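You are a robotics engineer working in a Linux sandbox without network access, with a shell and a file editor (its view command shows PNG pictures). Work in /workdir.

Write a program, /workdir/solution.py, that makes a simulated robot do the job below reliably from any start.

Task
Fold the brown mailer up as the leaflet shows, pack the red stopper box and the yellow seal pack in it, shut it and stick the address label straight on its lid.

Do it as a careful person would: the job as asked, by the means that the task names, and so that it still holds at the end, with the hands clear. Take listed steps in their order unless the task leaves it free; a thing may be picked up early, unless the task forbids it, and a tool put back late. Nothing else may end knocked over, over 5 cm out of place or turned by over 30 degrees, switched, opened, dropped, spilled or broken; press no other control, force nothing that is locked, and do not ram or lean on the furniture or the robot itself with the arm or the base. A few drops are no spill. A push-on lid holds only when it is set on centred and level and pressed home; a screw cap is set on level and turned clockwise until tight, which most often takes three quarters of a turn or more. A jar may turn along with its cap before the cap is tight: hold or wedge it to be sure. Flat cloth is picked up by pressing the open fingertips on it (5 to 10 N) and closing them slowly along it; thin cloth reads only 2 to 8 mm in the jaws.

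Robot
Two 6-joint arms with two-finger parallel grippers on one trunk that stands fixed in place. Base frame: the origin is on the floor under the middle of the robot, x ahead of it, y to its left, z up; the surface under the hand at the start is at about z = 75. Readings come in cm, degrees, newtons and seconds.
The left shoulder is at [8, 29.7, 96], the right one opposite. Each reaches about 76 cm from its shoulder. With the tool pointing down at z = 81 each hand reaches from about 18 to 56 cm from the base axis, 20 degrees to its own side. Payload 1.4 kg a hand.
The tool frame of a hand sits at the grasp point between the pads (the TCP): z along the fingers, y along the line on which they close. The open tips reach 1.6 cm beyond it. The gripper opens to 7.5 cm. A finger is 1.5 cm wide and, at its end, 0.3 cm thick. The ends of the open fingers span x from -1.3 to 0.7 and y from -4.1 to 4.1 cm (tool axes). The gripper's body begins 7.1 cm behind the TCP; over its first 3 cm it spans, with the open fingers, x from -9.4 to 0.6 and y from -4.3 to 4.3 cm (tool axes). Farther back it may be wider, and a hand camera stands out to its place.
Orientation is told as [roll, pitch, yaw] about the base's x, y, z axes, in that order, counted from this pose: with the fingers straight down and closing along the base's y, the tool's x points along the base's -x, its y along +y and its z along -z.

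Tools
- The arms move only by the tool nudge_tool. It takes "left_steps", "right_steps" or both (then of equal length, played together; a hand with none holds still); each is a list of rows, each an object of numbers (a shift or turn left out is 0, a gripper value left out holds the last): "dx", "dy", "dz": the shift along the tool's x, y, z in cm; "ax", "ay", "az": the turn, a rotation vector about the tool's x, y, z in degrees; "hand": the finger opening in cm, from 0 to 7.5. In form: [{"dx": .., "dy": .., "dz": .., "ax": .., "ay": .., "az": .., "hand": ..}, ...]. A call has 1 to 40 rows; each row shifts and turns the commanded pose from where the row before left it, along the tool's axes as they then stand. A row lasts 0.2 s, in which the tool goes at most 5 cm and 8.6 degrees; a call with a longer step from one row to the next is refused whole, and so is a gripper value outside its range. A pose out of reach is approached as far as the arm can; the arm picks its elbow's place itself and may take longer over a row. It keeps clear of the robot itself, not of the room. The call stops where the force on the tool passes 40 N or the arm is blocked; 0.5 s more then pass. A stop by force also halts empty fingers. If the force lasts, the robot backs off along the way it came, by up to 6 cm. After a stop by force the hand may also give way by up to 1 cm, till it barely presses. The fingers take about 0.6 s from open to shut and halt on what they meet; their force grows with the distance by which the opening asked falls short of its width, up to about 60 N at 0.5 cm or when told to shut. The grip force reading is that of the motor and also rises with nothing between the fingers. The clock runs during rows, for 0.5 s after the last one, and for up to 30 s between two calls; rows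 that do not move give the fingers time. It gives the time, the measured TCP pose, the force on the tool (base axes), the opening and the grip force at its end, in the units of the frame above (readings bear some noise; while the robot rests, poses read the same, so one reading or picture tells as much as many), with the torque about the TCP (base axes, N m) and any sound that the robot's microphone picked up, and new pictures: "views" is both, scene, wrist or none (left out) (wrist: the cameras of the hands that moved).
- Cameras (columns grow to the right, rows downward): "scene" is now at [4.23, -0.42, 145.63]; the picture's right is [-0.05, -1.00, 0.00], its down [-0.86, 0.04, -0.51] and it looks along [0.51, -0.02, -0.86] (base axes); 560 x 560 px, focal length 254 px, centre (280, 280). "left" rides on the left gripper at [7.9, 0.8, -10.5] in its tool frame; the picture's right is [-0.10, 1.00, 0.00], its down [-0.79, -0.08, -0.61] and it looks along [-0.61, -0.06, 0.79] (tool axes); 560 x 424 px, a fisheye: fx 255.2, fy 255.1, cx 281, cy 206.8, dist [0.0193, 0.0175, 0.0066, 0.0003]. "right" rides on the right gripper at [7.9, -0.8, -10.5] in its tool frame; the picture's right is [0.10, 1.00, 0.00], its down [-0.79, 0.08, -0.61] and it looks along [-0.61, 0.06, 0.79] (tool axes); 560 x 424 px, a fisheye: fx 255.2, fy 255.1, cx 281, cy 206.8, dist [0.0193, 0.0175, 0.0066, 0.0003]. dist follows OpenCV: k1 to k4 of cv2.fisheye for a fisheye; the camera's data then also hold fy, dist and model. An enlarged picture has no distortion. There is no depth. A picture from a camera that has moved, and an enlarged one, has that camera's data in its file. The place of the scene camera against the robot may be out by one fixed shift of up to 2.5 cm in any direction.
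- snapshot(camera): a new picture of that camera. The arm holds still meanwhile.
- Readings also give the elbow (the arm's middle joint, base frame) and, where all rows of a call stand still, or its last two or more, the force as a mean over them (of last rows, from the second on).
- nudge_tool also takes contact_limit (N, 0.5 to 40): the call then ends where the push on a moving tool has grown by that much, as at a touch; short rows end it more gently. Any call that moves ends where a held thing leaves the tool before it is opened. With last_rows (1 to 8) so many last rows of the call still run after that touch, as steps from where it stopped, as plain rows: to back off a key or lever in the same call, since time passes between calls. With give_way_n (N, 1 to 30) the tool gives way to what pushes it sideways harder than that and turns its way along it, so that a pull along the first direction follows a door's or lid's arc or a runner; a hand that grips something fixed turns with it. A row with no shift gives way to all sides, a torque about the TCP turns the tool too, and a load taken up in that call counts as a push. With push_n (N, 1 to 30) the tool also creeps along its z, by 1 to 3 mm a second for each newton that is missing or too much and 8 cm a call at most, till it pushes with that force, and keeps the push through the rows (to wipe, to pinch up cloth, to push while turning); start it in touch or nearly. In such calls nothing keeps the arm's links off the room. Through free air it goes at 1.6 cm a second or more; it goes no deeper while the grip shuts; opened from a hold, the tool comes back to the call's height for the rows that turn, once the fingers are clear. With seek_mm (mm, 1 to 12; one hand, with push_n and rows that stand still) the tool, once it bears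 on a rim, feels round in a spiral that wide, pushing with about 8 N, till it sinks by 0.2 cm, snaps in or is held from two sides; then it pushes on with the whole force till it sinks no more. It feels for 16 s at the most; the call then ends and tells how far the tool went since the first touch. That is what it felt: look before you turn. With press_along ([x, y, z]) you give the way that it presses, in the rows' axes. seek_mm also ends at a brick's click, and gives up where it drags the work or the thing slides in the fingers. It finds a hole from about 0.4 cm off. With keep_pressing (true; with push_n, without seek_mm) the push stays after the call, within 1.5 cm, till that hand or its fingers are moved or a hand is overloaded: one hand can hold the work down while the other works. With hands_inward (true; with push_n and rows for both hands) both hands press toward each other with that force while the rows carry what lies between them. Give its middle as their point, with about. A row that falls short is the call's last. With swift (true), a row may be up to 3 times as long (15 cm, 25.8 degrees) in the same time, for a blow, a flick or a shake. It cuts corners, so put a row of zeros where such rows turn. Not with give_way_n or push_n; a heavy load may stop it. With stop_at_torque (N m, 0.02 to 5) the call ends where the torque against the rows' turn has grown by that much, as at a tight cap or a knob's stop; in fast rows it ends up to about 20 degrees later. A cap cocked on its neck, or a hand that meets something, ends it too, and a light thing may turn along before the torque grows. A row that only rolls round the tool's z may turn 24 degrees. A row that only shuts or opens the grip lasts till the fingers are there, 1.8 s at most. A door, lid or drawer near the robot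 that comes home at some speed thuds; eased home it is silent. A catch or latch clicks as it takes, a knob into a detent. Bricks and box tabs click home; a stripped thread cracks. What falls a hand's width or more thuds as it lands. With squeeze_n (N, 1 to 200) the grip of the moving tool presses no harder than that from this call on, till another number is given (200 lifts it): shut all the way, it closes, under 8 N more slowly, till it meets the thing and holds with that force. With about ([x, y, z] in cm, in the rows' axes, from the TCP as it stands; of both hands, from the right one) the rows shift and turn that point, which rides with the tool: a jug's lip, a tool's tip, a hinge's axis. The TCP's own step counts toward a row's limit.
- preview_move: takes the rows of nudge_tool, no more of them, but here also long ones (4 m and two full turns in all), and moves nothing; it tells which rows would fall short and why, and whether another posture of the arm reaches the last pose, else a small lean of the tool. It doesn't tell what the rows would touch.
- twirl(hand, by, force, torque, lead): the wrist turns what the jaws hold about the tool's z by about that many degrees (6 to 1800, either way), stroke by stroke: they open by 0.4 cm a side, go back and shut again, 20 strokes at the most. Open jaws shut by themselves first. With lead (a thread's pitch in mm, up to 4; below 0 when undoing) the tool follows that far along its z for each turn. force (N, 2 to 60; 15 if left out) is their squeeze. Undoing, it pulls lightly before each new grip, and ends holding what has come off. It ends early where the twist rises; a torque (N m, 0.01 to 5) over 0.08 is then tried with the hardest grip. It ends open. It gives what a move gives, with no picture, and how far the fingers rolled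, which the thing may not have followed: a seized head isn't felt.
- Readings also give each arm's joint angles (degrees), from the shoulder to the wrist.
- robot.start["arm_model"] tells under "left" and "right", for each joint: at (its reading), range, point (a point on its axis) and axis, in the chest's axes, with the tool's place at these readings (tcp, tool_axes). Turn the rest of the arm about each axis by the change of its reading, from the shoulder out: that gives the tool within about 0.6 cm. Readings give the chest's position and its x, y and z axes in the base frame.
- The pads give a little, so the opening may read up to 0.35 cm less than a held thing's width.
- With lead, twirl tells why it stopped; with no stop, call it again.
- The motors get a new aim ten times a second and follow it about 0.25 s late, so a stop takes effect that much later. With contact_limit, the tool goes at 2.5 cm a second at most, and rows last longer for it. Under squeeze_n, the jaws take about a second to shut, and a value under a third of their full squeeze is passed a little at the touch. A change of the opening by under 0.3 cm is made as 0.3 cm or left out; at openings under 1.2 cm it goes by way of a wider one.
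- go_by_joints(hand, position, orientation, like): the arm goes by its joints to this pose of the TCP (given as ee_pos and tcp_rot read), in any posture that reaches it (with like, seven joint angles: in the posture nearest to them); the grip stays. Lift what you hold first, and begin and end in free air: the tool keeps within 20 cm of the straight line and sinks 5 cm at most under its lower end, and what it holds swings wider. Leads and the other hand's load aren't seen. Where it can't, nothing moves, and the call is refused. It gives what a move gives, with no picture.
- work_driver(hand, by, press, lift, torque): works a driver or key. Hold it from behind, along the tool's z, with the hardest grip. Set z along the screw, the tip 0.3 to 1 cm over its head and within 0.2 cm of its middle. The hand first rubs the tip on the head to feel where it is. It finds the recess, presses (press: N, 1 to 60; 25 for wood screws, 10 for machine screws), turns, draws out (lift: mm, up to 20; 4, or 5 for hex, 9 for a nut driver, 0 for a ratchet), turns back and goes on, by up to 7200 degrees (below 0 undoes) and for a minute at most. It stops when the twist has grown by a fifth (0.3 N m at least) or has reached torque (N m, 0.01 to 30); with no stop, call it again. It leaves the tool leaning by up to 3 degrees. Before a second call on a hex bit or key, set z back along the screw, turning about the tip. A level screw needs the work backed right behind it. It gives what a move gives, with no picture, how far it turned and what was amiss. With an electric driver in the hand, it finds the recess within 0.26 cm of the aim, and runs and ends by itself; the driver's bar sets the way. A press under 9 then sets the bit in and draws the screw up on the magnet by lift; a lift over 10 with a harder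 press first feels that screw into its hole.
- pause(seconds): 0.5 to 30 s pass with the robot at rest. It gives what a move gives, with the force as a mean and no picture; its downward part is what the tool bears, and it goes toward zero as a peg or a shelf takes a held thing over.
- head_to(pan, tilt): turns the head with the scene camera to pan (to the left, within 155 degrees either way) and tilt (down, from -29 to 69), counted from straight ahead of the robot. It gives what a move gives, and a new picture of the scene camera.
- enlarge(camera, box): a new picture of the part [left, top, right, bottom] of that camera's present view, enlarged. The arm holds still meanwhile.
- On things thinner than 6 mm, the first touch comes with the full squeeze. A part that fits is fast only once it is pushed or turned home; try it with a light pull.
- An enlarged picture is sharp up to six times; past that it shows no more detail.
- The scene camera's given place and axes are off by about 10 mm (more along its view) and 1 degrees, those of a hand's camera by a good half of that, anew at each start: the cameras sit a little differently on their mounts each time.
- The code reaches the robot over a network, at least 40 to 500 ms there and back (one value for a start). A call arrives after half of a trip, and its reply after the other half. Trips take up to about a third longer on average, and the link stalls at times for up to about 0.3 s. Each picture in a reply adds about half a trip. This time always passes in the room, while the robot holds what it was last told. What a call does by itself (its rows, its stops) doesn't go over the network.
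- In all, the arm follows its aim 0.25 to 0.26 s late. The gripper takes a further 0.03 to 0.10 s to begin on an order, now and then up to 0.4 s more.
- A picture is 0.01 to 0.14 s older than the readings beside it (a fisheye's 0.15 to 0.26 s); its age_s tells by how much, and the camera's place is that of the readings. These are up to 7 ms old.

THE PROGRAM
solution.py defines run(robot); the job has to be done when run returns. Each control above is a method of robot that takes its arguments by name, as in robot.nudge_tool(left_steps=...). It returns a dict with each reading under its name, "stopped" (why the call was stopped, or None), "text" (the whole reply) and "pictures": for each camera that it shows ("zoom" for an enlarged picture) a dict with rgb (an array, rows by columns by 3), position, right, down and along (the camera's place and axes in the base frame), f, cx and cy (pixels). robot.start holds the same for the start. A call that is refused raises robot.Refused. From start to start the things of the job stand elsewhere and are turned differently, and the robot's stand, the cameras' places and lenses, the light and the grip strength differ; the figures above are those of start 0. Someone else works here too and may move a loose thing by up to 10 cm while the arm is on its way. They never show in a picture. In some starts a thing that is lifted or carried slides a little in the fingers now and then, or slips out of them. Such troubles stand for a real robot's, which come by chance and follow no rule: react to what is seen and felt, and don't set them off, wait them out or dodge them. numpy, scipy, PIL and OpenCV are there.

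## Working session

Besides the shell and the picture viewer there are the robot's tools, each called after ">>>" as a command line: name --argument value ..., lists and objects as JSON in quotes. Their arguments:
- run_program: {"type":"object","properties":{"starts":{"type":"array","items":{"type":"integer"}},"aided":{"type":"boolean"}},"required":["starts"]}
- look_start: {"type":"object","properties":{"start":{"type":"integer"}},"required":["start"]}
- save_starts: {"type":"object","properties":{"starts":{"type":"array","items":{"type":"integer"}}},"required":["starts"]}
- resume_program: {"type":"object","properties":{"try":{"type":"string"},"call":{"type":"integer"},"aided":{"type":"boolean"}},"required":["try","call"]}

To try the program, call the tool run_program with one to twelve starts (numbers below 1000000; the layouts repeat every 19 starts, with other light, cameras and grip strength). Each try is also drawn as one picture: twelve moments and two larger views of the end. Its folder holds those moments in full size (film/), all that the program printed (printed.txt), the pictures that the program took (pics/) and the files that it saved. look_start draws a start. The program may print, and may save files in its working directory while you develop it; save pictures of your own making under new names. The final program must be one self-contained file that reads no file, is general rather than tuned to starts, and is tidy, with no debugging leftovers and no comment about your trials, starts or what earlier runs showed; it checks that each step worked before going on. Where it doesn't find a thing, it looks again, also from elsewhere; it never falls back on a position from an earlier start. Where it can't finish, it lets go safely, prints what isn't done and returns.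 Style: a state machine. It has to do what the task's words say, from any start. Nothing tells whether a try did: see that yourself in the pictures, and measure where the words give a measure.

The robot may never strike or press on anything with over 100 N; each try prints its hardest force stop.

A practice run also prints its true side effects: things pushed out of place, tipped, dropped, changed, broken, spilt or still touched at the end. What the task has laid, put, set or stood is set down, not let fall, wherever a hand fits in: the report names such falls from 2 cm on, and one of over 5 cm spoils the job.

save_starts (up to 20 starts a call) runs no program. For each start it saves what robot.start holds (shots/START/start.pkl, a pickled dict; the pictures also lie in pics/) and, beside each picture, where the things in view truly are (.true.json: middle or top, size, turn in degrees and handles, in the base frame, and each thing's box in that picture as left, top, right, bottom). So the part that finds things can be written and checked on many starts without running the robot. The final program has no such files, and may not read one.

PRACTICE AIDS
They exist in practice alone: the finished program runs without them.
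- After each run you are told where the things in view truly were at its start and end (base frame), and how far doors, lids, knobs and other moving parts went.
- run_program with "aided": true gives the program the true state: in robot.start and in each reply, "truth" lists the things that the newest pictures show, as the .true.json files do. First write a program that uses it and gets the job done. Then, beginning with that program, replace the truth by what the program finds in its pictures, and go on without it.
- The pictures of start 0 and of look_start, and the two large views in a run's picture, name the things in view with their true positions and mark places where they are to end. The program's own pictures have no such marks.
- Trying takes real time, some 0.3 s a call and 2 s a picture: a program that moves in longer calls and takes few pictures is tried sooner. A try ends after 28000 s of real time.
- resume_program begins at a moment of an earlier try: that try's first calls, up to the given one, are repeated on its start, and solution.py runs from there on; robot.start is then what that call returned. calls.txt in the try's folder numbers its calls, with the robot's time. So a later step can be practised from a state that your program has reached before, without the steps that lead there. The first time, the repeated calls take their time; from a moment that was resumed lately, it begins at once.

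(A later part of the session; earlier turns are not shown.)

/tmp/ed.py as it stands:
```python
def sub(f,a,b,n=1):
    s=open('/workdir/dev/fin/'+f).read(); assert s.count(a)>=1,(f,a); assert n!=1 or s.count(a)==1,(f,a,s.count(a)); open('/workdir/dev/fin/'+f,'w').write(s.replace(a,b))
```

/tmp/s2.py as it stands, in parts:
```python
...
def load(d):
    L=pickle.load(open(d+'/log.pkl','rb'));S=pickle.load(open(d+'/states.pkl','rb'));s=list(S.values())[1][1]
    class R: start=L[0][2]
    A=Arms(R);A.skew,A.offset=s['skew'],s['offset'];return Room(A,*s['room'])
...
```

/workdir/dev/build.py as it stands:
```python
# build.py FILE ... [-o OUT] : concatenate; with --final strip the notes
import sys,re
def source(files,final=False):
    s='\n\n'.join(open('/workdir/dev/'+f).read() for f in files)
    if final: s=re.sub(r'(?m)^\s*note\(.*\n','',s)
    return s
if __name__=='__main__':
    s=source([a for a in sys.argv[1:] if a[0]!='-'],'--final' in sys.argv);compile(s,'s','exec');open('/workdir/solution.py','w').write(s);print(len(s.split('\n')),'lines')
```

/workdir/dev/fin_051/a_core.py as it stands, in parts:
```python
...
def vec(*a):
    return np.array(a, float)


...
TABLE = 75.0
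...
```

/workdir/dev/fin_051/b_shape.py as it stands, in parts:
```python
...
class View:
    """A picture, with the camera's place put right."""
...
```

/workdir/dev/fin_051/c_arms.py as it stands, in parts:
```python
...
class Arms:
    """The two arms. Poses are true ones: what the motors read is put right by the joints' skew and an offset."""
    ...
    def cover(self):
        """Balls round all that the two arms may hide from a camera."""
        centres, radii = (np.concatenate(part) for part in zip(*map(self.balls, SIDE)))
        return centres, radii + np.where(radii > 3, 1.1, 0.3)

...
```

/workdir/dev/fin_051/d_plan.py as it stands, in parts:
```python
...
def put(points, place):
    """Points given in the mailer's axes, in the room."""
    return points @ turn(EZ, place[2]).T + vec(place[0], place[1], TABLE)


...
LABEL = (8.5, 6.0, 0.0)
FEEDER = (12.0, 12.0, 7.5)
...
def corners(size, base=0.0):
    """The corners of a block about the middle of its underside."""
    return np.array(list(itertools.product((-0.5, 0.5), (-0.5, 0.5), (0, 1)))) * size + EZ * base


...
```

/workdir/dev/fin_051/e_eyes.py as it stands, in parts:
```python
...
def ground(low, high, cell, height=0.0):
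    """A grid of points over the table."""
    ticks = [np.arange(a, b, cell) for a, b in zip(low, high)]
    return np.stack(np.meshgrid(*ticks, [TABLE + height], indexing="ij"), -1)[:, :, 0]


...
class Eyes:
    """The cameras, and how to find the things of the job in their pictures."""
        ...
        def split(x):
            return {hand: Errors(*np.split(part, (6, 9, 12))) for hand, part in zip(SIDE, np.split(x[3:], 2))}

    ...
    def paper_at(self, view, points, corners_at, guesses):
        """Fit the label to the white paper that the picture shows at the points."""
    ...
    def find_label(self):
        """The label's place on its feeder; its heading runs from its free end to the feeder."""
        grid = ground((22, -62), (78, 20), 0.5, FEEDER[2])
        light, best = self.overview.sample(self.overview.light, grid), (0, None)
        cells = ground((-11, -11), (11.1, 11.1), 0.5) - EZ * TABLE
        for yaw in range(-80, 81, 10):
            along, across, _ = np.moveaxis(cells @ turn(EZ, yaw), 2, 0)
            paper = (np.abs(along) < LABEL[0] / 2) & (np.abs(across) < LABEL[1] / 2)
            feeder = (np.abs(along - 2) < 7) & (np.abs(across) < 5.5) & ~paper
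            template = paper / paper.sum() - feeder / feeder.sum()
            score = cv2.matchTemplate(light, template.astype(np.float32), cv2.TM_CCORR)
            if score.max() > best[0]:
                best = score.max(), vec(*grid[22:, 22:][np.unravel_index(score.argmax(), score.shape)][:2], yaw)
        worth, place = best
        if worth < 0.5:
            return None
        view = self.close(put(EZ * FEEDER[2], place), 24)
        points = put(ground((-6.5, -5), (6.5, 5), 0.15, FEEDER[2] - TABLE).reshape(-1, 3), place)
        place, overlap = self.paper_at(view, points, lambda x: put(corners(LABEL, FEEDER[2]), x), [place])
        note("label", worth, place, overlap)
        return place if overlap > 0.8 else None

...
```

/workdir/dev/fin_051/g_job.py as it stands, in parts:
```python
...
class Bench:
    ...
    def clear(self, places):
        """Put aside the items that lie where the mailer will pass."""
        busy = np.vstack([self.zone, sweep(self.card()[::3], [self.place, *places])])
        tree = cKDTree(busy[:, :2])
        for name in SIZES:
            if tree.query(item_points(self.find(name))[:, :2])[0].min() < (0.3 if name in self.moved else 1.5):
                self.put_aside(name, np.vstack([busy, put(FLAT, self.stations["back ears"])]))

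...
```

```bash
cd /workdir/dev; sed -n '1,58p;180,236p;315,325p' fin/e_eyes.py; cat /tmp/v1.py; python /tmp/v1.py 051_start1339:21 051_start1339:49 051_start1339:395 051_start1339:419
```

```text
# ---- Finding things ----

GAZES = ((0, 62), (22, 56), (-22, 56), (0, 48))
UNFIXED = (np.eye(3), np.zeros(3))
Sighting = namedtuple("Sighting", "pose camera turn seen tip tint")
Errors = namedtuple("Errors", "skew offset mount_turn mount_shift")
USUAL_ERRORS = Errors(vec(0.5, 0.2, 0.3, 3.5, 2, 2), vec(0.15, 0.15, 0.12), vec(0.35, 0.35, 0.35), vec(0.45, 0.3, 0.45))


def disc(radius):
    return cv2.getStructuringElement(cv2.MORPH_ELLIPSE, (2 * int(radius + 0.5) + 1,) * 2)


def ground(low, high, cell, height=0.0):
    """A grid of points over the table."""
    ticks = [np.arange(a, b, cell) for a, b in zip(low, high)]
    return np.stack(np.meshgrid(*ticks, [TABLE + height], indexing="ij"), -1)[:, :, 0]


def outside_of(outline, pixels):
    """How far each pixel lies outside the convex hull of the outline's points."""
    hull = outline[cv2.convexHull(outline.astype(np.float32), returnPoints=False)[:, 0]]
    normals = (np.roll(hull, -1, 0) - hull) @ vec((0, -1), (1, 0))
    normals /= np.linalg.norm(normals, axis=1, keepdims=True) + 1e-9
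    return (pixels @ normals.T - (hull * normals).sum(1)).max(1)


def overlay(view, mask, points, corners_at, guesses):
    """Move a convex thing, from the best of the guesses, till it covers what the mask shows at the points.

    Gives its parameters and the share of overlap.
    """
    pixels, shown = view.project(points), view.sample(mask.astype(np.float32), points[None])[0]

    def cover(x, blur):
        return expit(-outside_of(view.project(corners_at(x)), pixels) / view.scale(points[0]) / blur)

    x = min(guesses, key=lambda guess: np.abs(cover(guess, 0.3) - shown).sum())
    for blur in (0.3, 0.08):
        x = least_squares(lambda x: cover(x, blur) - shown, x, max_nfev=15, x_scale="jac").x
    covered = cover(x, 0.02)
    return x, np.minimum(covered, shown).sum() / max(np.maximum(covered, shown).sum(), 1)


def fingertip_seen(view, pose):
    """The direction (tool axes) in which a hand's camera shows the tip of the shut fingers."""
    corner, across = pose.p + pose.R @ LOW_CORNER, pose.R[:, 1]
    out = unit(np.cross(across, corner - view.position))
    out *= np.sign(out @ pose.R[:, 2])
    a, b = np.meshgrid(np.arange(-2.5, 1.5, 0.04), np.arange(-1.6, 1.61, 0.04), indexing="ij")
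    shifts = a[..., None] * out + b[..., None] * across
    light = view.sample(view.light, corner + shifts)
    parts, _ = ndimage.label(light < np.percentile(light, (8, 70)).mean())
    finger = parts == np.bincount(parts[0][parts[0] > 0], minlength=1).argmax()
    top = np.flatnonzero(finger.any(1))[-4:]
    error = shifts[top][finger[top]].mean(0) + 0.06 * out
    return unit(corner + error - view.position) @ pose.R if np.linalg.norm(error) < 1.3 else None

class Eyes:
    """The cameras, and how to find the things of the job in their pictures."""

    def __init__(self, arms):
        self.arms, self.fix, self.tint, self.overview = arms, UNFIXED, None, None
        self.gaze, self.hand_cameras = GAZES[0], {}

    def view(self, picture):
        return View(picture, self.fix, self.arms.cover(), self.tint)

    def wide(self, gaze=None):
        pan, tilt = gaze or self.gaze
        picture = self.arms.call("head_to", pan=pan, tilt=tilt)["pictures"]["scene"]
        if self.tint is None:
            self.tint = View(picture, self.fix).tint
        self.overview = self.view(picture)
        return self.overview

    def search(self, finder, *arguments):
        """Try a finder on a new wide picture and, if need be, with the head turned elsewhere."""
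        for gaze in dict.fromkeys((self.gaze, *GAZES)):
            self.wide(gaze)
            found = finder(*arguments)
            if found is not None:
                break
        if gaze != self.gaze:
            self.wide()
        return found

    def close(self, point, size):
        """An enlarged picture, size cm wide, round a point."""
        half = min(round(size / 2 * self.overview.scale(point)), 279)
        left, top = (int(x) for x in np.clip(self.overview.project(point) - half, 0, 559 - 2 * half))
        reply = self.arms.call("enlarge", camera="scene", box=[left, top, left + 2 * half, top + 2 * half])
        return self.view(reply["pictures"]["zoom"])

    def correct(self, T, start, end):
        """Put the camera right, so that what it showed at start it shows at end, turned by T."""
        R, shift = self.fix
        self.fix = T @ R, T @ (shift - start) + end
        self.overview = View(self.overview.picture, self.fix, self.overview.arms, self.tint)

    def find_blank(self):
        """The flat blank. Its size and flatness also tell the camera's height and tilt."""
        worth, shape = locate(self.overview, Shape(vec(38, 2, TABLE), np.eye(3), {}), 20, range(-180, 180, 5))
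        if worth < 0.25:
            return None
        view = self.close(shape.origin + 8 * shape.M[:, 0], 68)
        shape = refine(view, shape, (3, 3, 2, 1, 1, 4), {}, (1.0, 0.6, 0.4, 0.25, 0.15, 0.1))
        note("blank", worth, share_met(view, shape), shape.origin, rotvec(shape.M))
        if share_met(view, shape) < 0.3:
            return None
        T = from_rotvec(np.degrees(np.cross(shape.M[:, 2], EZ)))
        origin = (view.position + T @ (shape.origin - view.position)) * vec(1, 1, 0) + EZ * TABLE
        self.correct(T, shape.origin, origin)
        return Shape(origin, turn(EZ, heading(T @ shape.M[:, 0])), {})

    def paper_at(self, view, points, corners_at, guesses):
        """Fit the label to the white paper that the picture shows at the points."""
        points = points[view.shows(points)]
        if len(points) < 500:
            return guesses[0], 0
        paper = np.percentile(view.sample(view.light, points[None]), 95)
        mask = ndimage.binary_fill_holes((view.light > paper - 0.3) & (view.brown < 0.6)).astype(np.uint8)
        mask = cv2.morphologyEx(mask, cv2.MORPH_CLOSE, disc(0.5 * view.scale(points[0])))
        return overlay(view, ndimage.binary_fill_holes(mask), points, corners_at, guesses)

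    def find_label(self):
import pickle,sys,cv2,numpy as np
ims=[]
for a in sys.argv[1:]:
    run,c=a.split(':');L=pickle.load(open('/workdir/runs/045_start%s/log.pkl'%run if len(run)<5 else '/workdir/runs/%s/log.pkl'%run,'rb'))
    for p in L[int(c)-1][2]['pictures'].values():
        im=p['rgb'];ims.append(cv2.resize(im,(int(im.shape[1]*420/im.shape[0]),420)))
rows=[np.hstack(ims[i:i+3]) for i in range(0,len(ims),3)];w=max(r.shape[1] for r in rows)
cv2.imwrite('/tmp/v.png',np.vstack([np.pad(r,((0,0),(0,w-r.shape[1]),(0,0))) for r in rows])[...,::-1])
```

View /tmp/v.png

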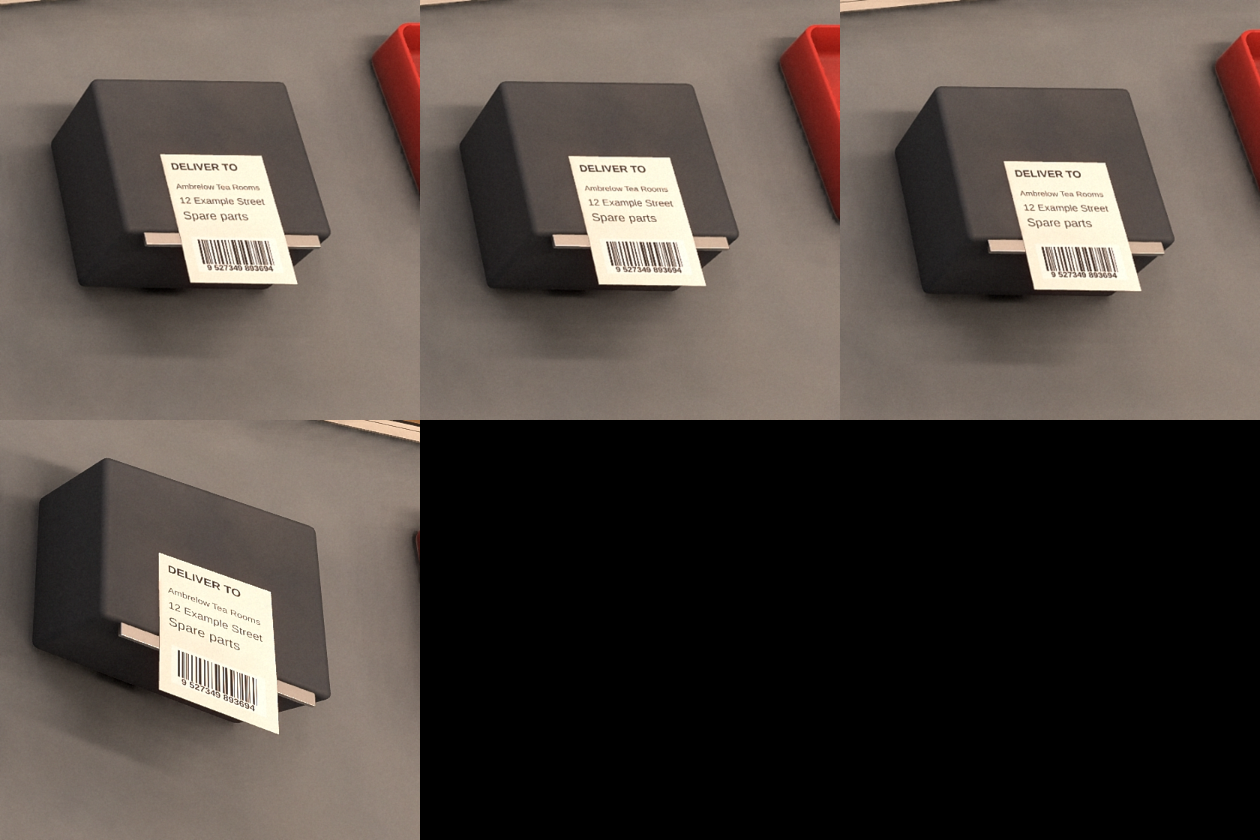

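```bash
cd /workdir/dev; cat rp.py | head -50; cat /tmp/e0.py | head -40; sed -n '/^class View/,/^class Shape/p' fin/b_shape.py | head -70; sed -n '/def label_at/,/def map_room/p' fin/e_eyes.py; grep -n 'label_at\|paper_at\|find_label' fin/*.py
```

```text
# replay a logged run's survey offline: python rp.py RUN...
import sys,pickle,time,traceback;sys.path.insert(0,'/workdir/dev')
from build import source
_src=source(['fin/%s.py'%f for f in 'a_core b_shape c_arms d_plan e_eyes f_moves g_job'.split()]);open('/tmp/all.py','w').write(_src);exec(compile(_src,'/tmp/all.py','exec'))
def fmt(a): return ' '.join('%.2f'%x if isinstance(x,(float,np.floating)) else str(np.round(x,1).tolist()).replace(' ','') if isinstance(x,np.ndarray) else str(x) for x in a)
SHOW=('stations','TROUBLE','item','label','calibrated')
def note(*a):
    if a[0] in SHOW: print('    ',fmt(a)[:150])
class Replay:
    class Refused(Exception): pass
    def __init__(s,L,i=0): s.L=L;s.i=i;s.start=dict(L[max(i-1,0)][2])
    def __getattr__(s,name):
        def call(**k):
            if name in('nudge_tool','go_by_joints'):
                j=s.i
                while j<len(s.L) and s.L[j][0] in('nudge_tool','go_by_joints'): j+=1
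                s.i=j;return {**s.L[j-1][2],'stopped':None}
            for j in range(s.i,len(s.L)):
                n,a,r=s.L[j]
                if n==name and (n!='enlarge' or abs(np.array(a['box'])-k['box']).max()<14) and (n=='enlarge' or a==k):
                    if j<s.i+3: s.i=j+1
                    return r
            if name=='enlarge':
                p=dict([r for n,a,r in s.L[:s.i] if n=='head_to'][-1]['pictures']['scene']);l,t,r,b=k['box'];q=560/(r-l);print('     (upscaled)')
                p.update(rgb=cv2.resize(p['rgb'][t:b,l:r],(560,560),interpolation=cv2.INTER_CUBIC),f=p['f']*q,cx=(p['cx']-l)*q,cy=(p['cy']-t)*q);return dict(pictures=dict(zoom=p))
            return [r for n,a,r in s.L[:s.i] if n==name][-1]
        return call
def survey(run):
    L=pickle.load(open('/workdir/runs/%s/log.pkl'%run,'rb'));J=Job(Replay(L));J.park()
    try: J.survey()
    except Trouble as t: print('     TROUBLE',t)
    return J,L
if __name__=='__main__':
    ROOMS=pickle.load(open('/workdir/dev/rooms.pkl','rb'))
    for run in sys.argv[1:]:
        print(run);t=time.time();J,L=survey(run);print('     %.0fs'%(time.time()-t))
        if J.room: ROOMS[int(run.split('start')[1])%19]=(J.room.outline,J.room.fixed)
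    pickle.dump(ROOMS,open('/workdir/dev/rooms.pkl','wb'))
import glob,re,sys,time
exec(open('/workdir/dev/rp.py').read().split("if __name__")[0])
D=[]
for d in sorted(glob.glob('/workdir/runs/04[79]_start*')):
    T=open(d+'/log.txt').read().split('\n')
    if not any('== roll_right_side' in l for l in T): continue
    L=pickle.load(open(d+'/log.pkl','rb'));S=pickle.load(open(d+'/states.pkl','rb'))
    class R: start=L[0][2]
    for c,(name,s) in S.items():
        if not name.startswith('roll_'): continue
        hand=name.split('_')[1]
        if hand in s['latched']: continue
        A=Arms(R);A.skew,A.offset=s['skew'],s['offset']
        m=next((m for m in (re.match(r'(\d+)   look ([\d.]+) (\[.*?\])(.*)',l) for l in T) if m and int(m[1])>c),None)
        if not m: continue
        r=L[int(m[1])-1][2];A.now.update(r);tr={t['name'].replace('brown mailer','').strip():t for t in r.get('truth',[])}
        tr={n:t['now'] for n,t in tr.items() if 'now' in t}
        D.append(dict(id=d[-4:]+':'+m[1],hand=hand,pic=r['pictures']['zoom'],fix=s['fix'],tint=s['tint'],cover=A.cover(),shape=s['shape'],truth=tr))
pickle.dump(D,open('/tmp/ear.pkl','wb'));print(len(D))
class View:
    """A picture, with the camera's place put right."""

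    def __init__(self, picture, fix, arms=None, tint=None):
        R, shift = fix
        self.picture, self.arms = picture, arms
        self.position = R @ np.array(picture["position"]) + shift
        self.axes = R @ np.column_stack([picture["right"], picture["down"], picture["along"]])
        self.f, self.centre = picture["f"], vec(picture["cx"] - 0.5, picture["cy"] - 0.5)
        self.logs = np.log(cv2.GaussianBlur(picture["rgb"].astype(np.float32), (0, 0), 0.8) + 6)
        self.light, hues = self.logs.mean(2), -np.diff(self.logs)
        self.tint = self.tint_of(hues) if tint is None else tint
        self.hues = hues - self.tint[0]
        self.brown = self.hues.sum(2) / self.tint[1]
        self.glare = np.float32(self.logs[..., 0] > np.log(250))

    def tint_of(self, hues):
        """The hue of the gray table, and how much warmer the card is."""
        hues = self.sample(hues, ground((25, -25), (65, 32), 0.5)).reshape(-1, 2)
        warm = hues.sum(1)
        card = warm > np.percentile(warm, 10) + 0.35
        gray = np.median(hues[~card], 0)
        return gray, np.median(warm[card]) - gray.sum() if card.any() else 0.55

    def scale(self, point):
        """Pixels to the cm at a point."""
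        return self.f / ((point - self.position) @ self.axes[:, 2])

    def project(self, points):
        local = (np.asarray(points, float) - self.position) @ self.axes
        if self.picture.get("model") != "fisheye":
            return local[..., :2] / local[..., 2:] * self.f + self.centre
        off_axis = np.linalg.norm(local[..., :2], axis=-1, keepdims=True) + 1e-9
        angle = np.arctan2(off_axis, local[..., 2:])
        angle *= np.polyval([*self.picture["dist"][::-1], 1], angle ** 2)
        return local[..., :2] / off_axis * angle * self.f + self.centre

    def sample(self, image, points):
        pixels = self.project(points).astype(np.float32)
        return cv2.remap(image, pixels[..., 0], pixels[..., 1], cv2.INTER_LINEAR, borderMode=cv2.BORDER_REPLICATE)

    def shows(self, points):
        """Which points lie in the picture and are not hidden by the arms."""
        pixels = self.project(points)
        inside = ((pixels > 4) & (pixels < np.array(self.light.shape[::-1]) - 5)).all(1)
        inside &= points[:, 0] > DECK[0] + 2.5 + (DECK[1] - points[:, 2]) / 7
        inside &= np.linalg.norm(pixels - self.centre, axis=1) < 1.05 * self.f if "dist" in self.picture else True
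        centres, radii = self.arms[0] - self.position, self.arms[1]
        rays = points - self.position
        far = np.linalg.norm(rays, axis=1, keepdims=True)
        depth = rays / far @ centres.T
        hidden = ((centres ** 2).sum(1) - depth ** 2 < radii ** 2) & (depth < far + 1) & (depth > radii + 3)
        return inside & ~hidden.any(1)


class Shape:
    def label_at(self, middle, M):
        """How a label expected at middle with axes M lies in its plane (shift and turn), and how well that fits."""
        points = (ground((-6, -4.5), (6, 4.5), 0.15).reshape(-1, 3) - EZ * TABLE) @ M.T + middle
        return self.paper_at(self.close(middle, 20), points,
                             lambda x: (put(corners(LABEL), x) - EZ * TABLE) @ M.T + middle, [np.zeros(3)])

    def map_room(self, blank, items, label):
fin/e_eyes.py:315:    def paper_at(self, view, points, corners_at, guesses):
fin/e_eyes.py:325:    def find_label(self):
fin/e_eyes.py:343:        place, overlap = self.paper_at(view, points, lambda x: put(corners(LABEL, FEEDER[2]), x), [place])
fin/e_eyes.py:347:    def label_at(self, middle, M):
fin/e_eyes.py:350:        return self.paper_at(self.close(middle, 20), points,
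fin/g_job.py:371:        label = self.eyes.search(self.eyes.find_label)
fin/g_job.py:813:        (u, v, askew), overlap = self.eyes.label_at(put(vec(0, -1.75, 7.5), self.place), self.shape.M)
fin/g_job.py:838:        label = self.eyes.search(self.eyes.find_label)
fin/g_job.py:869:        (u, v, askew), overlap = self.eyes.label_at(self.arms.point("right", TIP) - M @ held.tip, M)
```

```bash
mkdir -p /tmp/lb; cat > /tmp/l0.py <<'EOF'
import glob,re,sys,time
exec(open('/workdir/dev/rp.py').read().split("if __name__")[0])
D=[]
for d in sorted(glob.glob('/workdir/runs/04[5679]_start*')+glob.glob('/workdir/runs/051_start*')):
    T=open(d+'/log.txt').read().split('\n')
    L=pickle.load(open(d+'/log.pkl','rb'));S=pickle.load(open(d+'/states.pkl','rb'))
    class R: start=L[0][2]
    s=list(S.values())[min(1,len(S)-1)][1]
    ms=[m for m in (re.match(r'(\d+) label ([\d.]+) (\[.*?\]) ([\d.]+)',l) for l in T) if m]
    if '1339' not in d: ms=ms[-1:]
    for m in ms:
        c=int(m[1]);A=Arms(R);A.now.update(L[c-1][2])
        if L[c-1][0]!='enlarge' or L[c-2][0]!='head_to': print('?',d,c);continue
        tr=[t for t in L[c-2][2].get('truth',[]) if t['name'].startswith('address')]
        D.append(dict(id=d[-4:]+':'+m[1],wide=L[c-2][2]['pictures']['scene'],pic=L[c-1][2]['pictures']['zoom'],fix=s['fix'],tint=s['tint'],cover=A.cover(),truth=tr[0] if tr else None,logged=m[3]+m[4]))
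pickle.dump(D,open('/tmp/lab.pkl','wb'));print(len(D));print(D[0]['truth'])
EOF
cd /workdir/dev; time python /tmp/l0.py
```

```text
74
{'name': 'address label', 'centre': [45.8, -37.6, 82.5], 'size': [6.0, 8.5, 0.0], 'yaw': -66.0, 'tilt': 0, 'foot_top_z': [82.4, 82.6]}
real	0m6.841s
user	0m3.696s
sys	0m2.768s
```

```bash
cd /workdir; grep -v '^[0-9]*    \.' runs/051_start1340/log.txt | sed -n '/== roll_right_side 1/,$p' | cut -c1-210 | head -40; echo; sed -n '/def side_is_done/,/def seat_tabs/p' dev/fin/g_job.py
```

```text
232 == roll_right_side 1 t 527.70
233   look 0.74 [37.7,-1.2,3.4] right outer wall 0 right wall top 0 right inner wall 0
234   look 0.75 [37.7,-1.2,3.4] right front ear 87 right back ear 93
236   T fwall 88; bwall 88; Rbear 92
236   look 0.69 [37.6,-1.2,3.5]
241   T M [42.6,5.8,75.2] 4.0 0; Lwall  85
241   look 0.75 [42.5,6.0,3.9]
245   T M [42.7,5.9,75.2] 4.0 0
245   look 0.72 [42.5,6.0,3.8] right back ear 95
250   T M [42.8,6.1,75.4] 4.0 1; Rinner 6; Rwall  7; Router 11
250   look 0.73 [42.7,6.4,4.5] right outer wall 14
252   T M [42.9,6.6,75.2] 4.0 0; Lwall  84; Rfear 106; Router 0
252   look 0.62 [42.7,6.7,4.1] right wall top 92 right inner wall 55
255   T M [43.0,6.5,75.2] 5.0 0; Rbear 91; Rfear 91; Rwall  65; Rinner 2
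255   look 0.79 [42.9,6.7,5.1]
262   T M [43.1,6.5,75.2] 5.0 0; Rbear 90; Rfear 90; fwall 91
262   look 0.76 [42.9,6.6,4.9]
269   look 0.76 [42.9,6.6,5.0]
281 == roll_right_side 2 t 637.40
284   T M [43.1,6.4,75.1] 5.0 0; Linner 95
284   look 0.76 [43.0,6.6,5.1] right outer wall 0 right wall top 76 right inner wall -10
285   look 0.74 [43.0,6.6,5.1] right front ear 91 right back ear 94
287   T bwall 90; Rfear 86
287   look 0.71 [43.0,6.6,5.1]
290   T M [43.0,6.7,75.2] 5.0 0; Linner 96
290   look 0.72 [42.9,6.9,4.7]
296   T M [43.1,6.7,75.5] 4.0 2; Lwall  85; Router 25
296   look 0.70 [43.1,7.1,5.7] right outer wall 25
300   T M [43.6,8.2,75.2] 7.0 0; Lwall  84; Rinner 4; Rfear 93; Rwall  106; Rbear 93; Router 55
300   look 0.67 [43.4,8.2,6.8] right wall top 100 right inner wall 58
303   T M [43.8,7.5,75.2] 7.0 0; Rbear 82; Rfear 88; Router 26; Rwall  66; Rinner 2; bwall 89
303   look 0.73 [43.7,7.5,6.7]
310   T M [43.7,7.2,75.2] 6.0 0; Rbear 71; Router 13; Rfear 85; bwall 88
310   look 0.79 [43.6,7.3,5.9]
317   T M [43.4,7.0,75.2] 5.0 0; Rbear 39; Router 4; Rfear 67; Rwall  64
317   look 0.78 [43.2,7.1,4.6]
329 == roll_right_side 3 t 751.00
332   T M [43.0,7.1,75.1] 4.0 0; Linner 95; fwall 90; lid -1
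332   look 0.73 [42.9,7.2,3.8] right outer wall 5 right wall top 77 right inner wall -11
333   look 0.76 [42.9,7.2,3.8] right front ear 77 right back ear 55

    def side_is_done(self, hand, more=()):
        self.look({**dict(more), **flap(hand, (0, 92), (0, 95), (-10, 110))})
        if hand in self.latched and self.angle(hand + " outer wall") > 80:
            self.expect({**flap(hand, 90, 90, 90), hand + " front ear": 90, hand + " back ear": 90})
            return True
        self.latched.discard(hand)
        if self.angle(hand + " outer wall") < 25:
            self.look({hand + " front ear": (50, 100), hand + " back ear": (50, 100)})
        return False

    def roll_left_side(self):
        if self.side_is_done("left", {"back wall": (0, 95)}):
            return self.roll_right_side
        self.clear([self.stations["left side"]])
        self.raise_back_wall()
        self.roll_side("left", 15)
        self.release("right")
        return self.roll_left_side

    def raise_back_wall(self):
        """The left hand starts the back wall by its ear; the right one takes over and holds it upright."""
        first = self.angle("back wall") < 22
        if first:
            station = self.stations["front ears"]
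            if not near(self.place, station, (1.5, 2.5, 7)):
                self.haul_by_ear("left", 8, station)
                self.release("left")
            side = self.side("left")
            grip = self.take("left", ear_grip(side, -2))
            self.arms.go("left", *[back_wall_at(side, grip, 0, angle) for angle in (0, 15, 38)], speed=0.8)
            self.expect({"back wall": 37})
            self.look({"back wall": (15, 50)})
        side, start = self.side("right"), self.angle("back wall")
        grip = self.take("right", ear_grip(side, start - 36, start), confirm=not first)
        self.arms.go("right", back_wall_at(side, grip, start, start), speed=0.8)
        if first:
            self.release("left", 0, 7)
            aside = self.arms.aim("left").p + side.along(-3, -10, 3)
            self.arms.withdraw("left", Pose(aside, self.side("left").tool(0, 10, 20)))
        slide, aim = np.clip(self.stations["left side"][0] - self.place[0], 0, 4), 88
        steps = zip(np.linspace(start, aim, 5), np.linspace(0, slide, 5))
        self.arms.go("right", *[back_wall_at(side, grip, start, angle, 4, shift) for angle, shift in steps], speed=0.8)
        self.expect({"back wall": 87}, self.place + (0.8 * slide, 0, 0))
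        for tolerance in (1.5, 2, 2.5, 3.5):
            self.check_hold("right")
            self.look({"back wall": (65, 98)})
            if abs(self.angle("back wall") - 88) < tolerance:
                return
            aim += 88 - self.angle("back wall")
            self.arms.go("right", back_wall_at(side, grip, start, aim, 5, slide), speed=0.8)
        raise Trouble("the back wall did not come upright")

    def roll_right_side(self):
        if self.side_is_done("right"):
            self.expect(OPEN_BOX)
            return self.pack
        self.haul("left", wall_grip(self.side("left")), self.stations["right side"], 25)
        self.roll_side("right", 20)
        self.release("left", 7)
        return self.roll_right_side

    def roll_side(self, hand, tilt):
        """With the other hand holding the mailer: roll a side flap over the ears and seat its tabs."""
        outer, clicks = self.angle(hand + " outer wall"), self.arms.clicks
        if outer > 80:
            self.reach(hand, side_straddle(self.side(hand)))
        else:
            if outer < 25:
                self.start_side(hand, tilt)
            else:
                self.reach(hand, side_scoop(self.side(hand)))
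            self.work(hand, side_roll(self.side(hand)))
            self.expect({**flap(hand, 90, 92, 55), hand + " front ear": 90, hand + " back ear": 90})
            self.look({hand + " wall top": (0, 100), hand + " inner wall": (0, 100)})
            if self.angle(hand + " wall top") + self.angle(hand + " inner wall") < 70:
                raise Trouble(f"the {hand} flap did not roll over")
        self.work(hand, side_clinch(self.side(hand)))
        self.expect(flap(hand, 90, 80, 100))
        self.seat_tabs(hand, clicks)
        self.arms.grip(hand, 2.2)
        side = self.side(hand)
        self.arms.go(hand, palm(side, 0, 2.2, 2.5), opened(wall_grip(side), 2.2), speed=1)
        self.arms.withdraw(hand, opened(shifted(wall_grip(side), 7 * EZ), 3), speed=2)
        if self.arms.clicks > clicks:
            self.latched.add(hand)
            self.expect(flap(hand, 90, 90, 90))

    def start_side(self, hand, tilt):
        """With the ears out of the way, the other hand tips the mailer so that a finger gets under the flat flap."""
        holder, outer, side = OTHER[hand], hand + " outer wall", self.side(hand)
        for ear, u in ((hand + " front ear", -2), (hand + " back ear", 2)):
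            if self.angle(ear) < 77:
                self.reach(hand, ear_nudge(side, u))
                self.expect({ear: 85})
        above, under = side_scoop(side)
        level, kinked = self.arms.aim(holder), self.angle(hand + " wall top") + self.angle(hand + " inner wall") > 35
        self.reach(hand, [above])
        self.arms.go(holder, leaned(self.side(holder), level, tilt), speed=0.6)
        self.work(hand, [under, side_prise(side)[0]] if kinked else [under])
        self.arms.go(holder, level, speed=0.6)
        self.expect({outer: 17})
        self.look({outer: (0, 35)})
        if kinked:
            self.work(hand, side_prise(self.side(hand))[1:])

    def seat_tabs(self, hand, clicks):
```

```bash
cd /workdir; grep -n -i -A22 'hooks' dev/fin/z_run.py | head -70; awk '$1>=236 && $1<=255' runs/051_start1340/log.txt | cut -c1-200; sed -n '/^def ear_nudge/,/^def palm/p' dev/fin/f_moves.py
```

```text
47:if _CFG.get('hooks'):
48-    _HOOK = {}
49-    _plan = Job.plan
50-    def _p(s):
51-        _plan(s); x = s.place
52-        for k, spots in dict(kink=((41, 3, -19), (36, 0, -20), (41, -3, 9)), ear=((43, 5, -7), (37, -10, 8)), left=((42, -7, 11),), right=((36, 0, 5),),
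53-                             deep=((40, 8, -18), (30, 0, -7), (43, 5, -7), (42, -7, 11))).items():
54-            if any(near(x, p, (1.5, 1.5, 3)) for p in spots): _HOOK[k] = 1
55-        _note('HOOK', _HOOK)
56-    Job.plan = _p
57-    _start = Job.start_side
58-    def _s(s, hand, tilt):
59-        if hand == 'right' and ('kink' in _HOOK or 'ear' in _HOOK):
60-            side = s.side(hand)
61-            def tip(w, z, force=None): return side.tip((2, w, z), (0, 0, 38), force=force)
62-            s.reach(hand, [(3, [tip(6.5, 11), tip(6.5, 3.5)]), (0.8, [tip(12.9, 3.5, (0, 2.5, 0))]), (2, [tip(9, 3.5), tip(9, 11), tip(24, 12)])])
63-            s.look({'right back ear': (40, 100)})
64-            if _HOOK.pop('kink', 0): s.expect({'right back ear': 85, 'right front ear': 85})
65-            _HOOK.pop('ear', 0)
66-        _start(s, hand, tilt)
67-    Job.start_side = _s
68-    _seat = Job.seat_tabs
69-    def _t(s, hand, clicks):
236   T fwall 88; bwall 88; Rbear 92
236   look 0.69 [37.6,-1.2,3.5]
237    . l t539 tip [37.7,8.7,78.5] F [-0.8,0.0,0.0] o 4.00
238    . l t542 tip [37.7,8.6,78.4] F [-1.1,-0.4,0.7] o 0.90
239    . l t543 tip [40.2,11.7,78.2] F [0.0,-1.3,1.7] o 0.90
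240    . l t545 tip [42.4,15.5,78.1] F [-2.5,0.0,0.4] o 0.90
241   T M [42.6,5.8,75.2] 4.0 0; Lwall  85
241   look 0.75 [42.5,6.0,3.9]
242    . r t552 tip [45.0,-0.2,78.9] F [0.5,0.8,0.7] o 0.00
243    . r t555 tip [45.0,-8.2,77.8] F [-0.8,-0.4,-1.8] o 0.00
244    . r t558 tip [46.0,-17.6,87.0] F [1.4,0.2,-0.7] o 0.00
245   T M [42.7,5.9,75.2] 4.0 0
245   look 0.72 [42.5,6.0,3.8] right back ear 95
246    . r t562 tip [43.8,-20.9,83.3] F [-2.4,0.6,0.0] o 0.00
247    . l t564 tip [42.4,16.7,77.6] F [-1.6,-0.8,1.1] o 0.90
248    . r t566 tip [43.5,-16.5,78.2] F [-0.8,-1.3,-0.7] o 0.00
249    . l t568 tip [42.5,15.7,78.2] F [-1.4,2.4,0.4] o 0.90
250   T M [42.8,6.1,75.4] 4.0 1; Rinner 6; Rwall  7; Router 11
250   look 0.73 [42.7,6.4,4.5] right outer wall 14
251    . r t576 tip [42.3,1.5,80.4] F [-2.5,-1.3,-0.3] o 5.36
252   T M [42.9,6.6,75.2] 4.0 0; Lwall  84; Rfear 106; Router 0
252   look 0.62 [42.7,6.7,4.1] right wall top 92 right inner wall 55
253    . r t580 tip [43.3,0.2,76.3] F [0.3,1.7,5.2] o 4.75
254    . r t582 tip [44.9,-2.3,76.8] F [0.2,0.4,0.1] o 0.22
255   T M [43.0,6.5,75.2] 5.0 0; Rbear 91; Rfear 91; Rwall  65; Rinner 2
255   look 0.79 [42.9,6.7,5.1]
def ear_nudge(side, u):
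    """The shut fingertips push in an upright ear that stands out over the side flap."""
    def tip(w, z, force=None):
        return side.tip((u, w, z), (0, 0, 38), force=force)

    return [(3, [tip(13.2, 11), tip(13.2, 3.5)]), (0.8, [tip(9, 3.5, (0, -3, 0))]), (2, [tip(12, 3.5), tip(12, 11)])]


def side_scoop(side):
    above, down, under = (side.tip((-0.5, w, z), (0, 40, 15)) for w, z in ((27, 8), (26, 2.5), (22.4, 3)))
    return [(3, [above]), (1.5, [down, under])]


def side_prise(side):
    """For a flap that is kinked at its top: the shut fingertips go on under the outer wall, and then bend that up."""
    def tip(angle, push=0.0):
        return side.tip((-0.5, *arc(5.2, angle, 0.5) + (9.83, 0.12)), (0, 45, 32), force=(0, *arc(0, angle, -push)))

    up, down = [tip(angle, 3) for angle in range(35, 86, 10)], [tip(angle) for angle in (70, 50, 30)]
    return [(1, [tip(25)]), (1, up + down), (1.5, poses_of(side_scoop(side))[-1:])]


def side_roll(side):
    """The inner finger raises a side flap and turns it over the ears while the outer one keeps the wall upright."""
    rising = ((19.7, 7.4, 42, 2, 0.7, 0.7), (15.8, 10.5, 45, 5, 1.3, 0), (12, 11.3, 45, 6.7, 1.5, -0.5),
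              (8.7, 11, 45, 6.7, 1.7, -1))
    way = [side.tip((-0.5, w, z), (0, out, 32), opening, -1, (0, -inward, up))
           for w, z, out, opening, inward, up in rising]
    way += [side.tip((-0.5, 10, z), (0, out, 32), opening, 1, (0, -4, -2))
            for z, out, opening in ((5.2, 45, 6.7), (5, 27, 6.1), (4.4, 8, 5.4))]
    return [(1, way)]


def side_straddle(side):
    """The open fingers come down on both sides of a wall that is rolled already."""
    return [(1.5, [side.tip((-0.5, 8.8, z), (0, 0, 32), 6) for z in (11, 4.4)])]


def side_clinch(side):
    """The fingers slide down both faces of the rolled wall and shut on it, low down."""
    down = [side.tip((u, 10, z), (0, 0, back), opening, 1, (0, -2, -3))
            for u, z, back, opening in ((-0.5, 3, 32, 4.8), (1.5, 1.7, 38, 4.6))]
    closing = [side.tip((1.5, 10, 1.9), (0, 0, 38), opening, 1) for opening in (3.5, 2.5, 1.5)]
    return [(0.8, down), (0.5, closing + [side.tip((1.5, 9.5, 1.9), (0, 0, 38))])]


def palm(side, force, opening=0, z=1.2):
```

```bash
cd /workdir/dev; python /tmp/v1.py 051_start1340:236 051_start1340:241 051_start1340:245 051_start1340:250 051_start1340:252 051_start1340:255
```

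```text
(no output)
```

View /tmp/v.png

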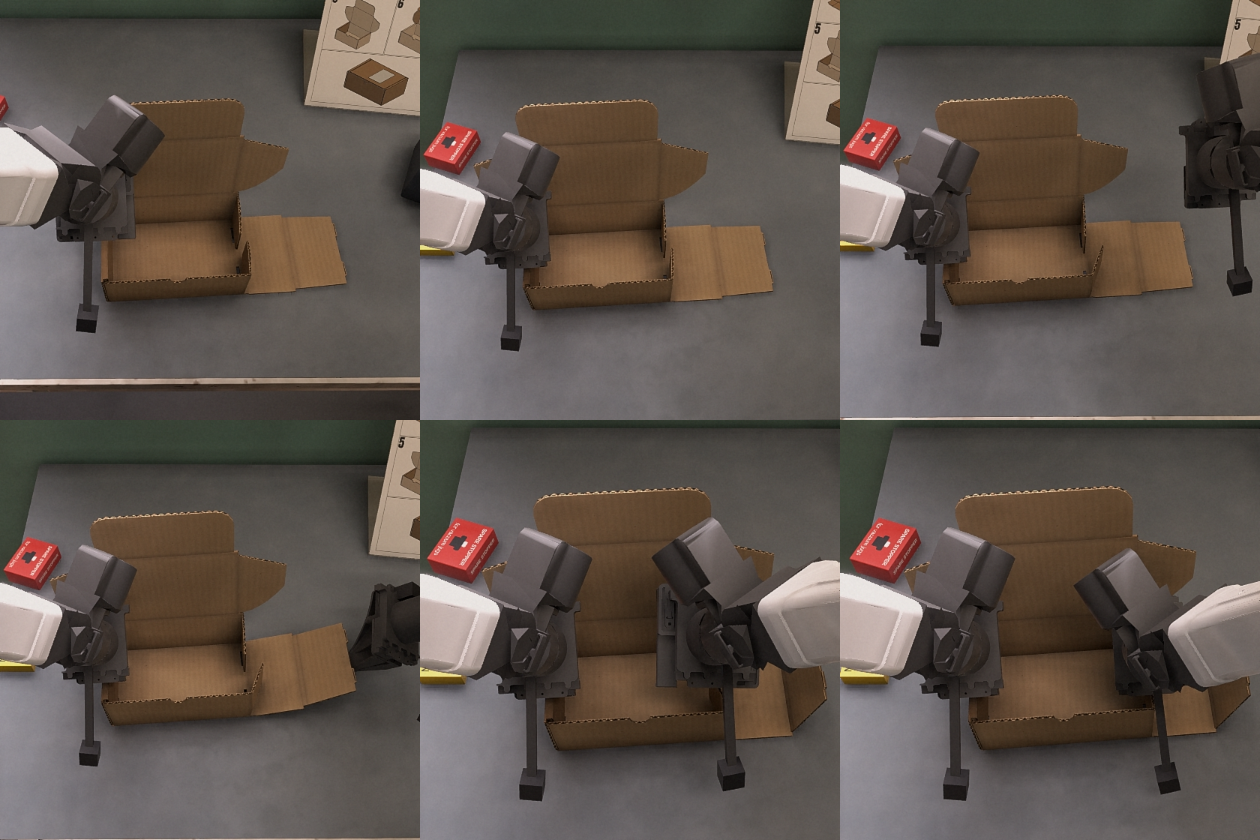

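```bash
cd /workdir; for s in 1332 1337; do echo == $s; grep -v '^[0-9]*    \.' runs/051_start$s/log.txt | sed -n '/== roll_right_side 2/,/== roll_right_side 3/p' | grep -v 'look 0...\ \[[^]]*\]$' | cut -c1-170 | head -22; done
```

```text
== 1332
272 == roll_right_side 2 t 685.90
275   T M [42.8,8.4,75.1] 5.0 0; Lwall  88
275   look 0.74 [42.7,8.3,4.8] right outer wall 0 right wall top 95 right inner wall 82
276   look 0.72 [42.7,8.3,4.7] right front ear 86 right back ear 92
278   T bwall 90; Rfear 88
281   T M [42.8,8.4,75.2] 5.0 0
287   T M [42.8,8.4,75.6] 5.0 2; Router 22
287   look 0.66 [42.8,8.5,5.8] right outer wall 19
291   T M [43.1,9.8,75.2] 7.0 0; Rinner 0; Rwall  106; Rfear 95; Router 61; Rbear 93
291   look 0.70 [43.0,9.5,6.4] right wall top 93 right inner wall 56
294   T M [43.5,9.3,75.3] 8.0 1; Rbear 86; Rfear 86; Router 26; Rwall  65; Rinner 1
301   T M [43.5,9.0,75.3] 7.0 1; Rfear 83; Router 19
308   T M [43.3,8.8,75.3] 6.0 1; Rbear 73; Router 2; Rfear 37; Rwall  63
320 == roll_right_side 3 t 808.60
== 1337
263 == roll_right_side 2 t 601.30
266   T M [43.0,7.4,75.1] 6.0 0; Lwall  84; Linner 95
266   look 0.76 [43.0,7.3,5.8] right outer wall 1 right wall top 77 right inner wall -11
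267   look 0.75 [43.0,7.3,5.8] right front ear 85 right back ear 90
269   T bwall 89; Rfear 87
272   T M [43.0,7.5,75.2] 6.0 0; Lwall  85; Rfear 86
278   T M [43.2,7.5,75.8] 6.0 2; Rwall  65; Lwall  86; Router 22
278   look 0.72 [43.5,7.5,6.8] right outer wall 21
282   T M [43.5,9.0,75.2] 8.0 0; Rinner -1; Rwall  109; Rfear 93; Router 57; Rbear 92
282   look 0.68 [43.5,8.8,8.0] right wall top 100 right inner wall 58
285   T M [43.9,9.0,75.3] 9.0 1; Rbear 101; Lwall  85; Rinner 9; Rfear 102; Router 8; Rwall  148
292   T M [43.7,8.4,75.3] 8.0 1; Rbear 125; Rinner 22; Router 14; Rfear 136; Rwall  155; bwall 90
299   T M [43.2,7.7,75.2] 7.0 0; Rbear 129; Rinner 15; Router 11; Rfear 137; Rwall  144
311 == roll_right_side 3 t 709.50grep: warning: stray \ before white space
grep: warning: stray \ before white space
```

```bash
cat > /tmp/l1.py <<'EOF'
import sys
exec(open('/workdir/dev/rp.py').read().split("if __name__")[0])
D=pickle.load(open('/tmp/lab.pkl','rb'))
N=[]
def note(*a): N.append(a)
_ov=overlay
MASK=[]
def overlay(view,mask,points,corners_at,guesses):
    MASK.append((mask,guesses)); return _ov(view,mask,points,corners_at,guesses)
ims=[];E=[]
for d in D:
    e=Eyes(None);e.overview=View(d['wide'],d['fix'],d['cover'],d['tint']);e.close=lambda p,s:View(d['pic'],d['fix'],d['cover'],d['tint'])
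    N.clear();MASK.clear();r=e.find_label();_,worth,place,ov=N[-1];t=d['truth']
    tr=vec(*t['centre'][:2],(t['yaw']+90+90)%180-90) if t else place*np.nan
    g=np.array(MASK[-1][1]);g=g[len(g)//2]
    E.append([*(place-tr),ov,g[2]-tr[2]])
    if ov<0.9 or abs(place-tr)[2]>2.5 or '-v' in sys.argv:
        print(d['id'],'worth %.2f'%worth,'guess',np.round(g-tr,1),'err',np.round(place-tr,1),'ov %.2f'%ov)
        im=d['pic']['rgb'].copy();im[MASK[-1][0]>0]//=np.uint8([1,2,2]);ims.append(cv2.resize(im,(260,260)))
E=np.array(E);print('median',np.nanmedian(E,0).round(2),'p5',np.nanpercentile(E,5,0).round(2),'p95',np.nanpercentile(E,95,0).round(2))
ims=ims[:15]
if ims:
    while len(ims)%5: ims.append(ims[0]*0)
    cv2.imwrite('/tmp/v.png',np.vstack([np.hstack(ims[i:i+5]) for i in range(0,len(ims),5)])[...,::-1])
EOF
cd /workdir/dev; time python /tmp/l1.py
```

```text
t769:359 worth 0.89 guess [-0.9  0.5 71. ] err [-0.5 -0.1  7.7] ov 0.85
t958:361 worth 0.89 guess [-0.5  1.3 69. ] err [-0.3  0.5 12.5] ov 0.81
1339:21 worth 0.90 guess [-0.4  1.  81. ] err [-0.6  0.3 28.4] ov 0.70
1339:23 worth 0.93 guess [ 0.1  1.5 81. ] err [-0.7  0.9 26.6] ov 0.71
1339:25 worth 0.88 guess [-0.4  0.5 81. ] err [-0.8  0.1 24.1] ov 0.72
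1339:27 worth 0.91 guess [ 0.1  1.  81. ] err [-0.6  0.6 22.2] ov 0.74
1339:49 worth 0.90 guess [ 0.1  1.  81. ] err [-0.7  0.4 23.7] ov 0.73
1339:395 worth 0.91 guess [ 0.1  1.  81. ] err [-0.7  0.4 23.4] ov 0.73
1339:397 worth 0.94 guess [ 0.1  1.5 81. ] err [-0.7  0.9 23.9] ov 0.73
1339:399 worth 0.90 guess [-0.4  0.5 81. ] err [-0.8  0.1 26.3] ov 0.71
1339:401 worth 0.91 guess [ 0.1  1.  81. ] err [-0.6  0.6 22.4] ov 0.74
1339:406 worth 0.91 guess [ 0.1  1.  81. ] err [-0.7  0.4 21.2] ov 0.74
1339:408 worth 0.95 guess [ 0.1  1.5 81. ] err [-0.7  0.9 24.6] ov 0.72
1339:410 worth 0.90 guess [-0.4  0.5 81. ] err [-0.8  0.1 25.3] ov 0.72
1339:412 worth 0.92 guess [ 0.1  1.  81. ] err [-0.6  0.6 22. ] ov 0.74
1339:417 worth 0.90 guess [ 0.1  1.  81. ] err [-0.7  0.4 21.4] ov 0.74
median [-0.36  0.39 -0.03  0.97  2.  ] p5 [-0.69  0.1  -0.98  0.72 -5.  ] p95 [7.000e-02 8.100e-01 2.483e+01 9.800e-01 8.100e+01]
real	0m9.821s
user	0m16.715s
sys	0m0.623s
```

View /tmp/v.png

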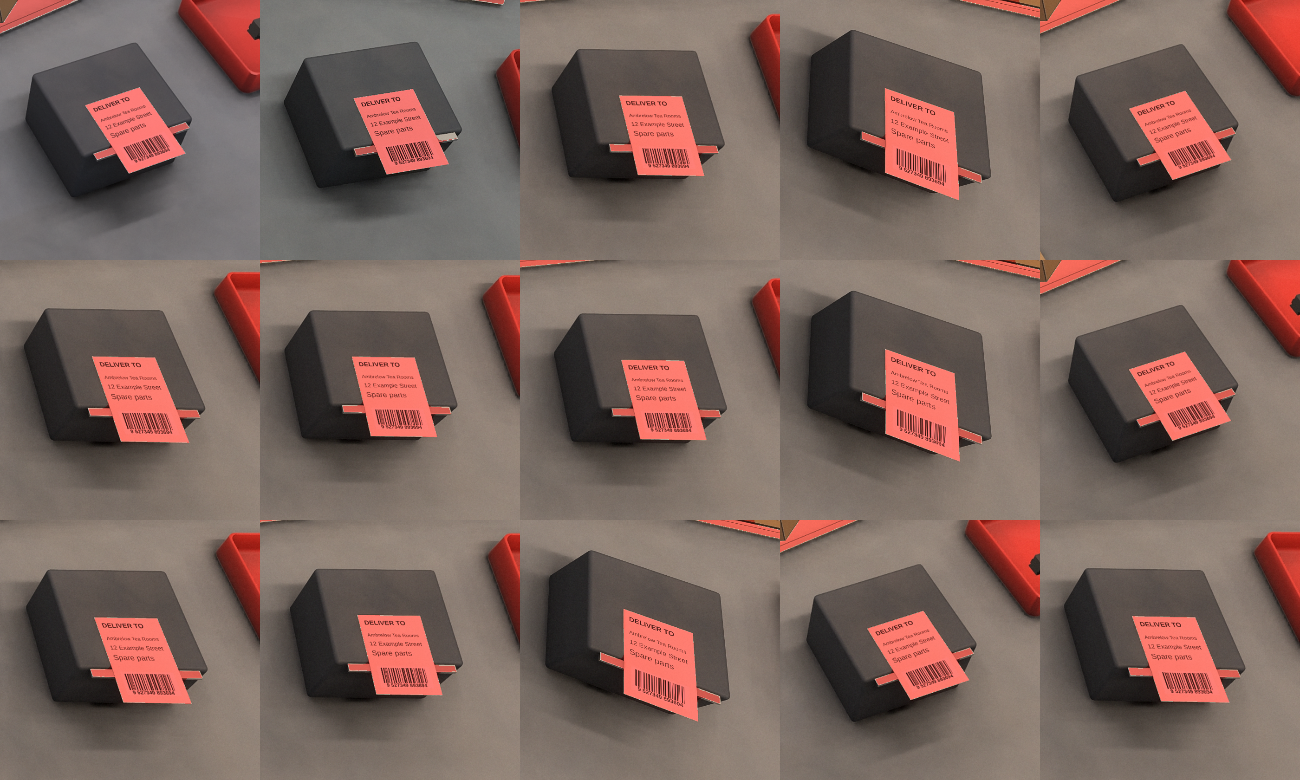

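```bash
cd /workdir/dev; cat > /tmp/p1.py <<'EOF'
exec(open('/tmp/ed.py').read())
sub('e_eyes.py','''        points = put(ground((-6.5, -5), (6.5, 5), 0.15, FEEDER[2] - TABLE).reshape(-1, 3), place)
        place, overlap = self.paper_at(view, points, lambda x: put(corners(LABEL, FEEDER[2]), x), [place])
''','''        points = put(ground((-6.5, -6.5), (6.5, 6.5), 0.15, FEEDER[2] - TABLE).reshape(-1, 3), place)
        guesses = [vec(*place[:2], yaw) for yaw in range(-80, 81, 10)]
        place, overlap = self.paper_at(view, points, lambda x: put(corners(LABEL, FEEDER[2]), x), guesses)
''')
EOF
python /tmp/p1.py; python /tmp/l1.py; python - <<'EOF'
import pickle
D=pickle.load(open('/tmp/lab.pkl','rb'));print(sorted({round((d['truth']['yaw']+180)%180-90) for d in D if d['truth']}))
EOF
```

```text
median [-0.36  0.37 -0.4   0.97  1.  ] p5 [ -0.68   0.1   -0.98   0.93 -24.  ] p95 [ 0.07  0.81  0.61  0.98 28.5 ]
[-35, -25, -24, -22, -17, -15, -11, -10, -6, -5, -1, 8, 9, 10, 11, 14, 17, 23, 24, 30]
```

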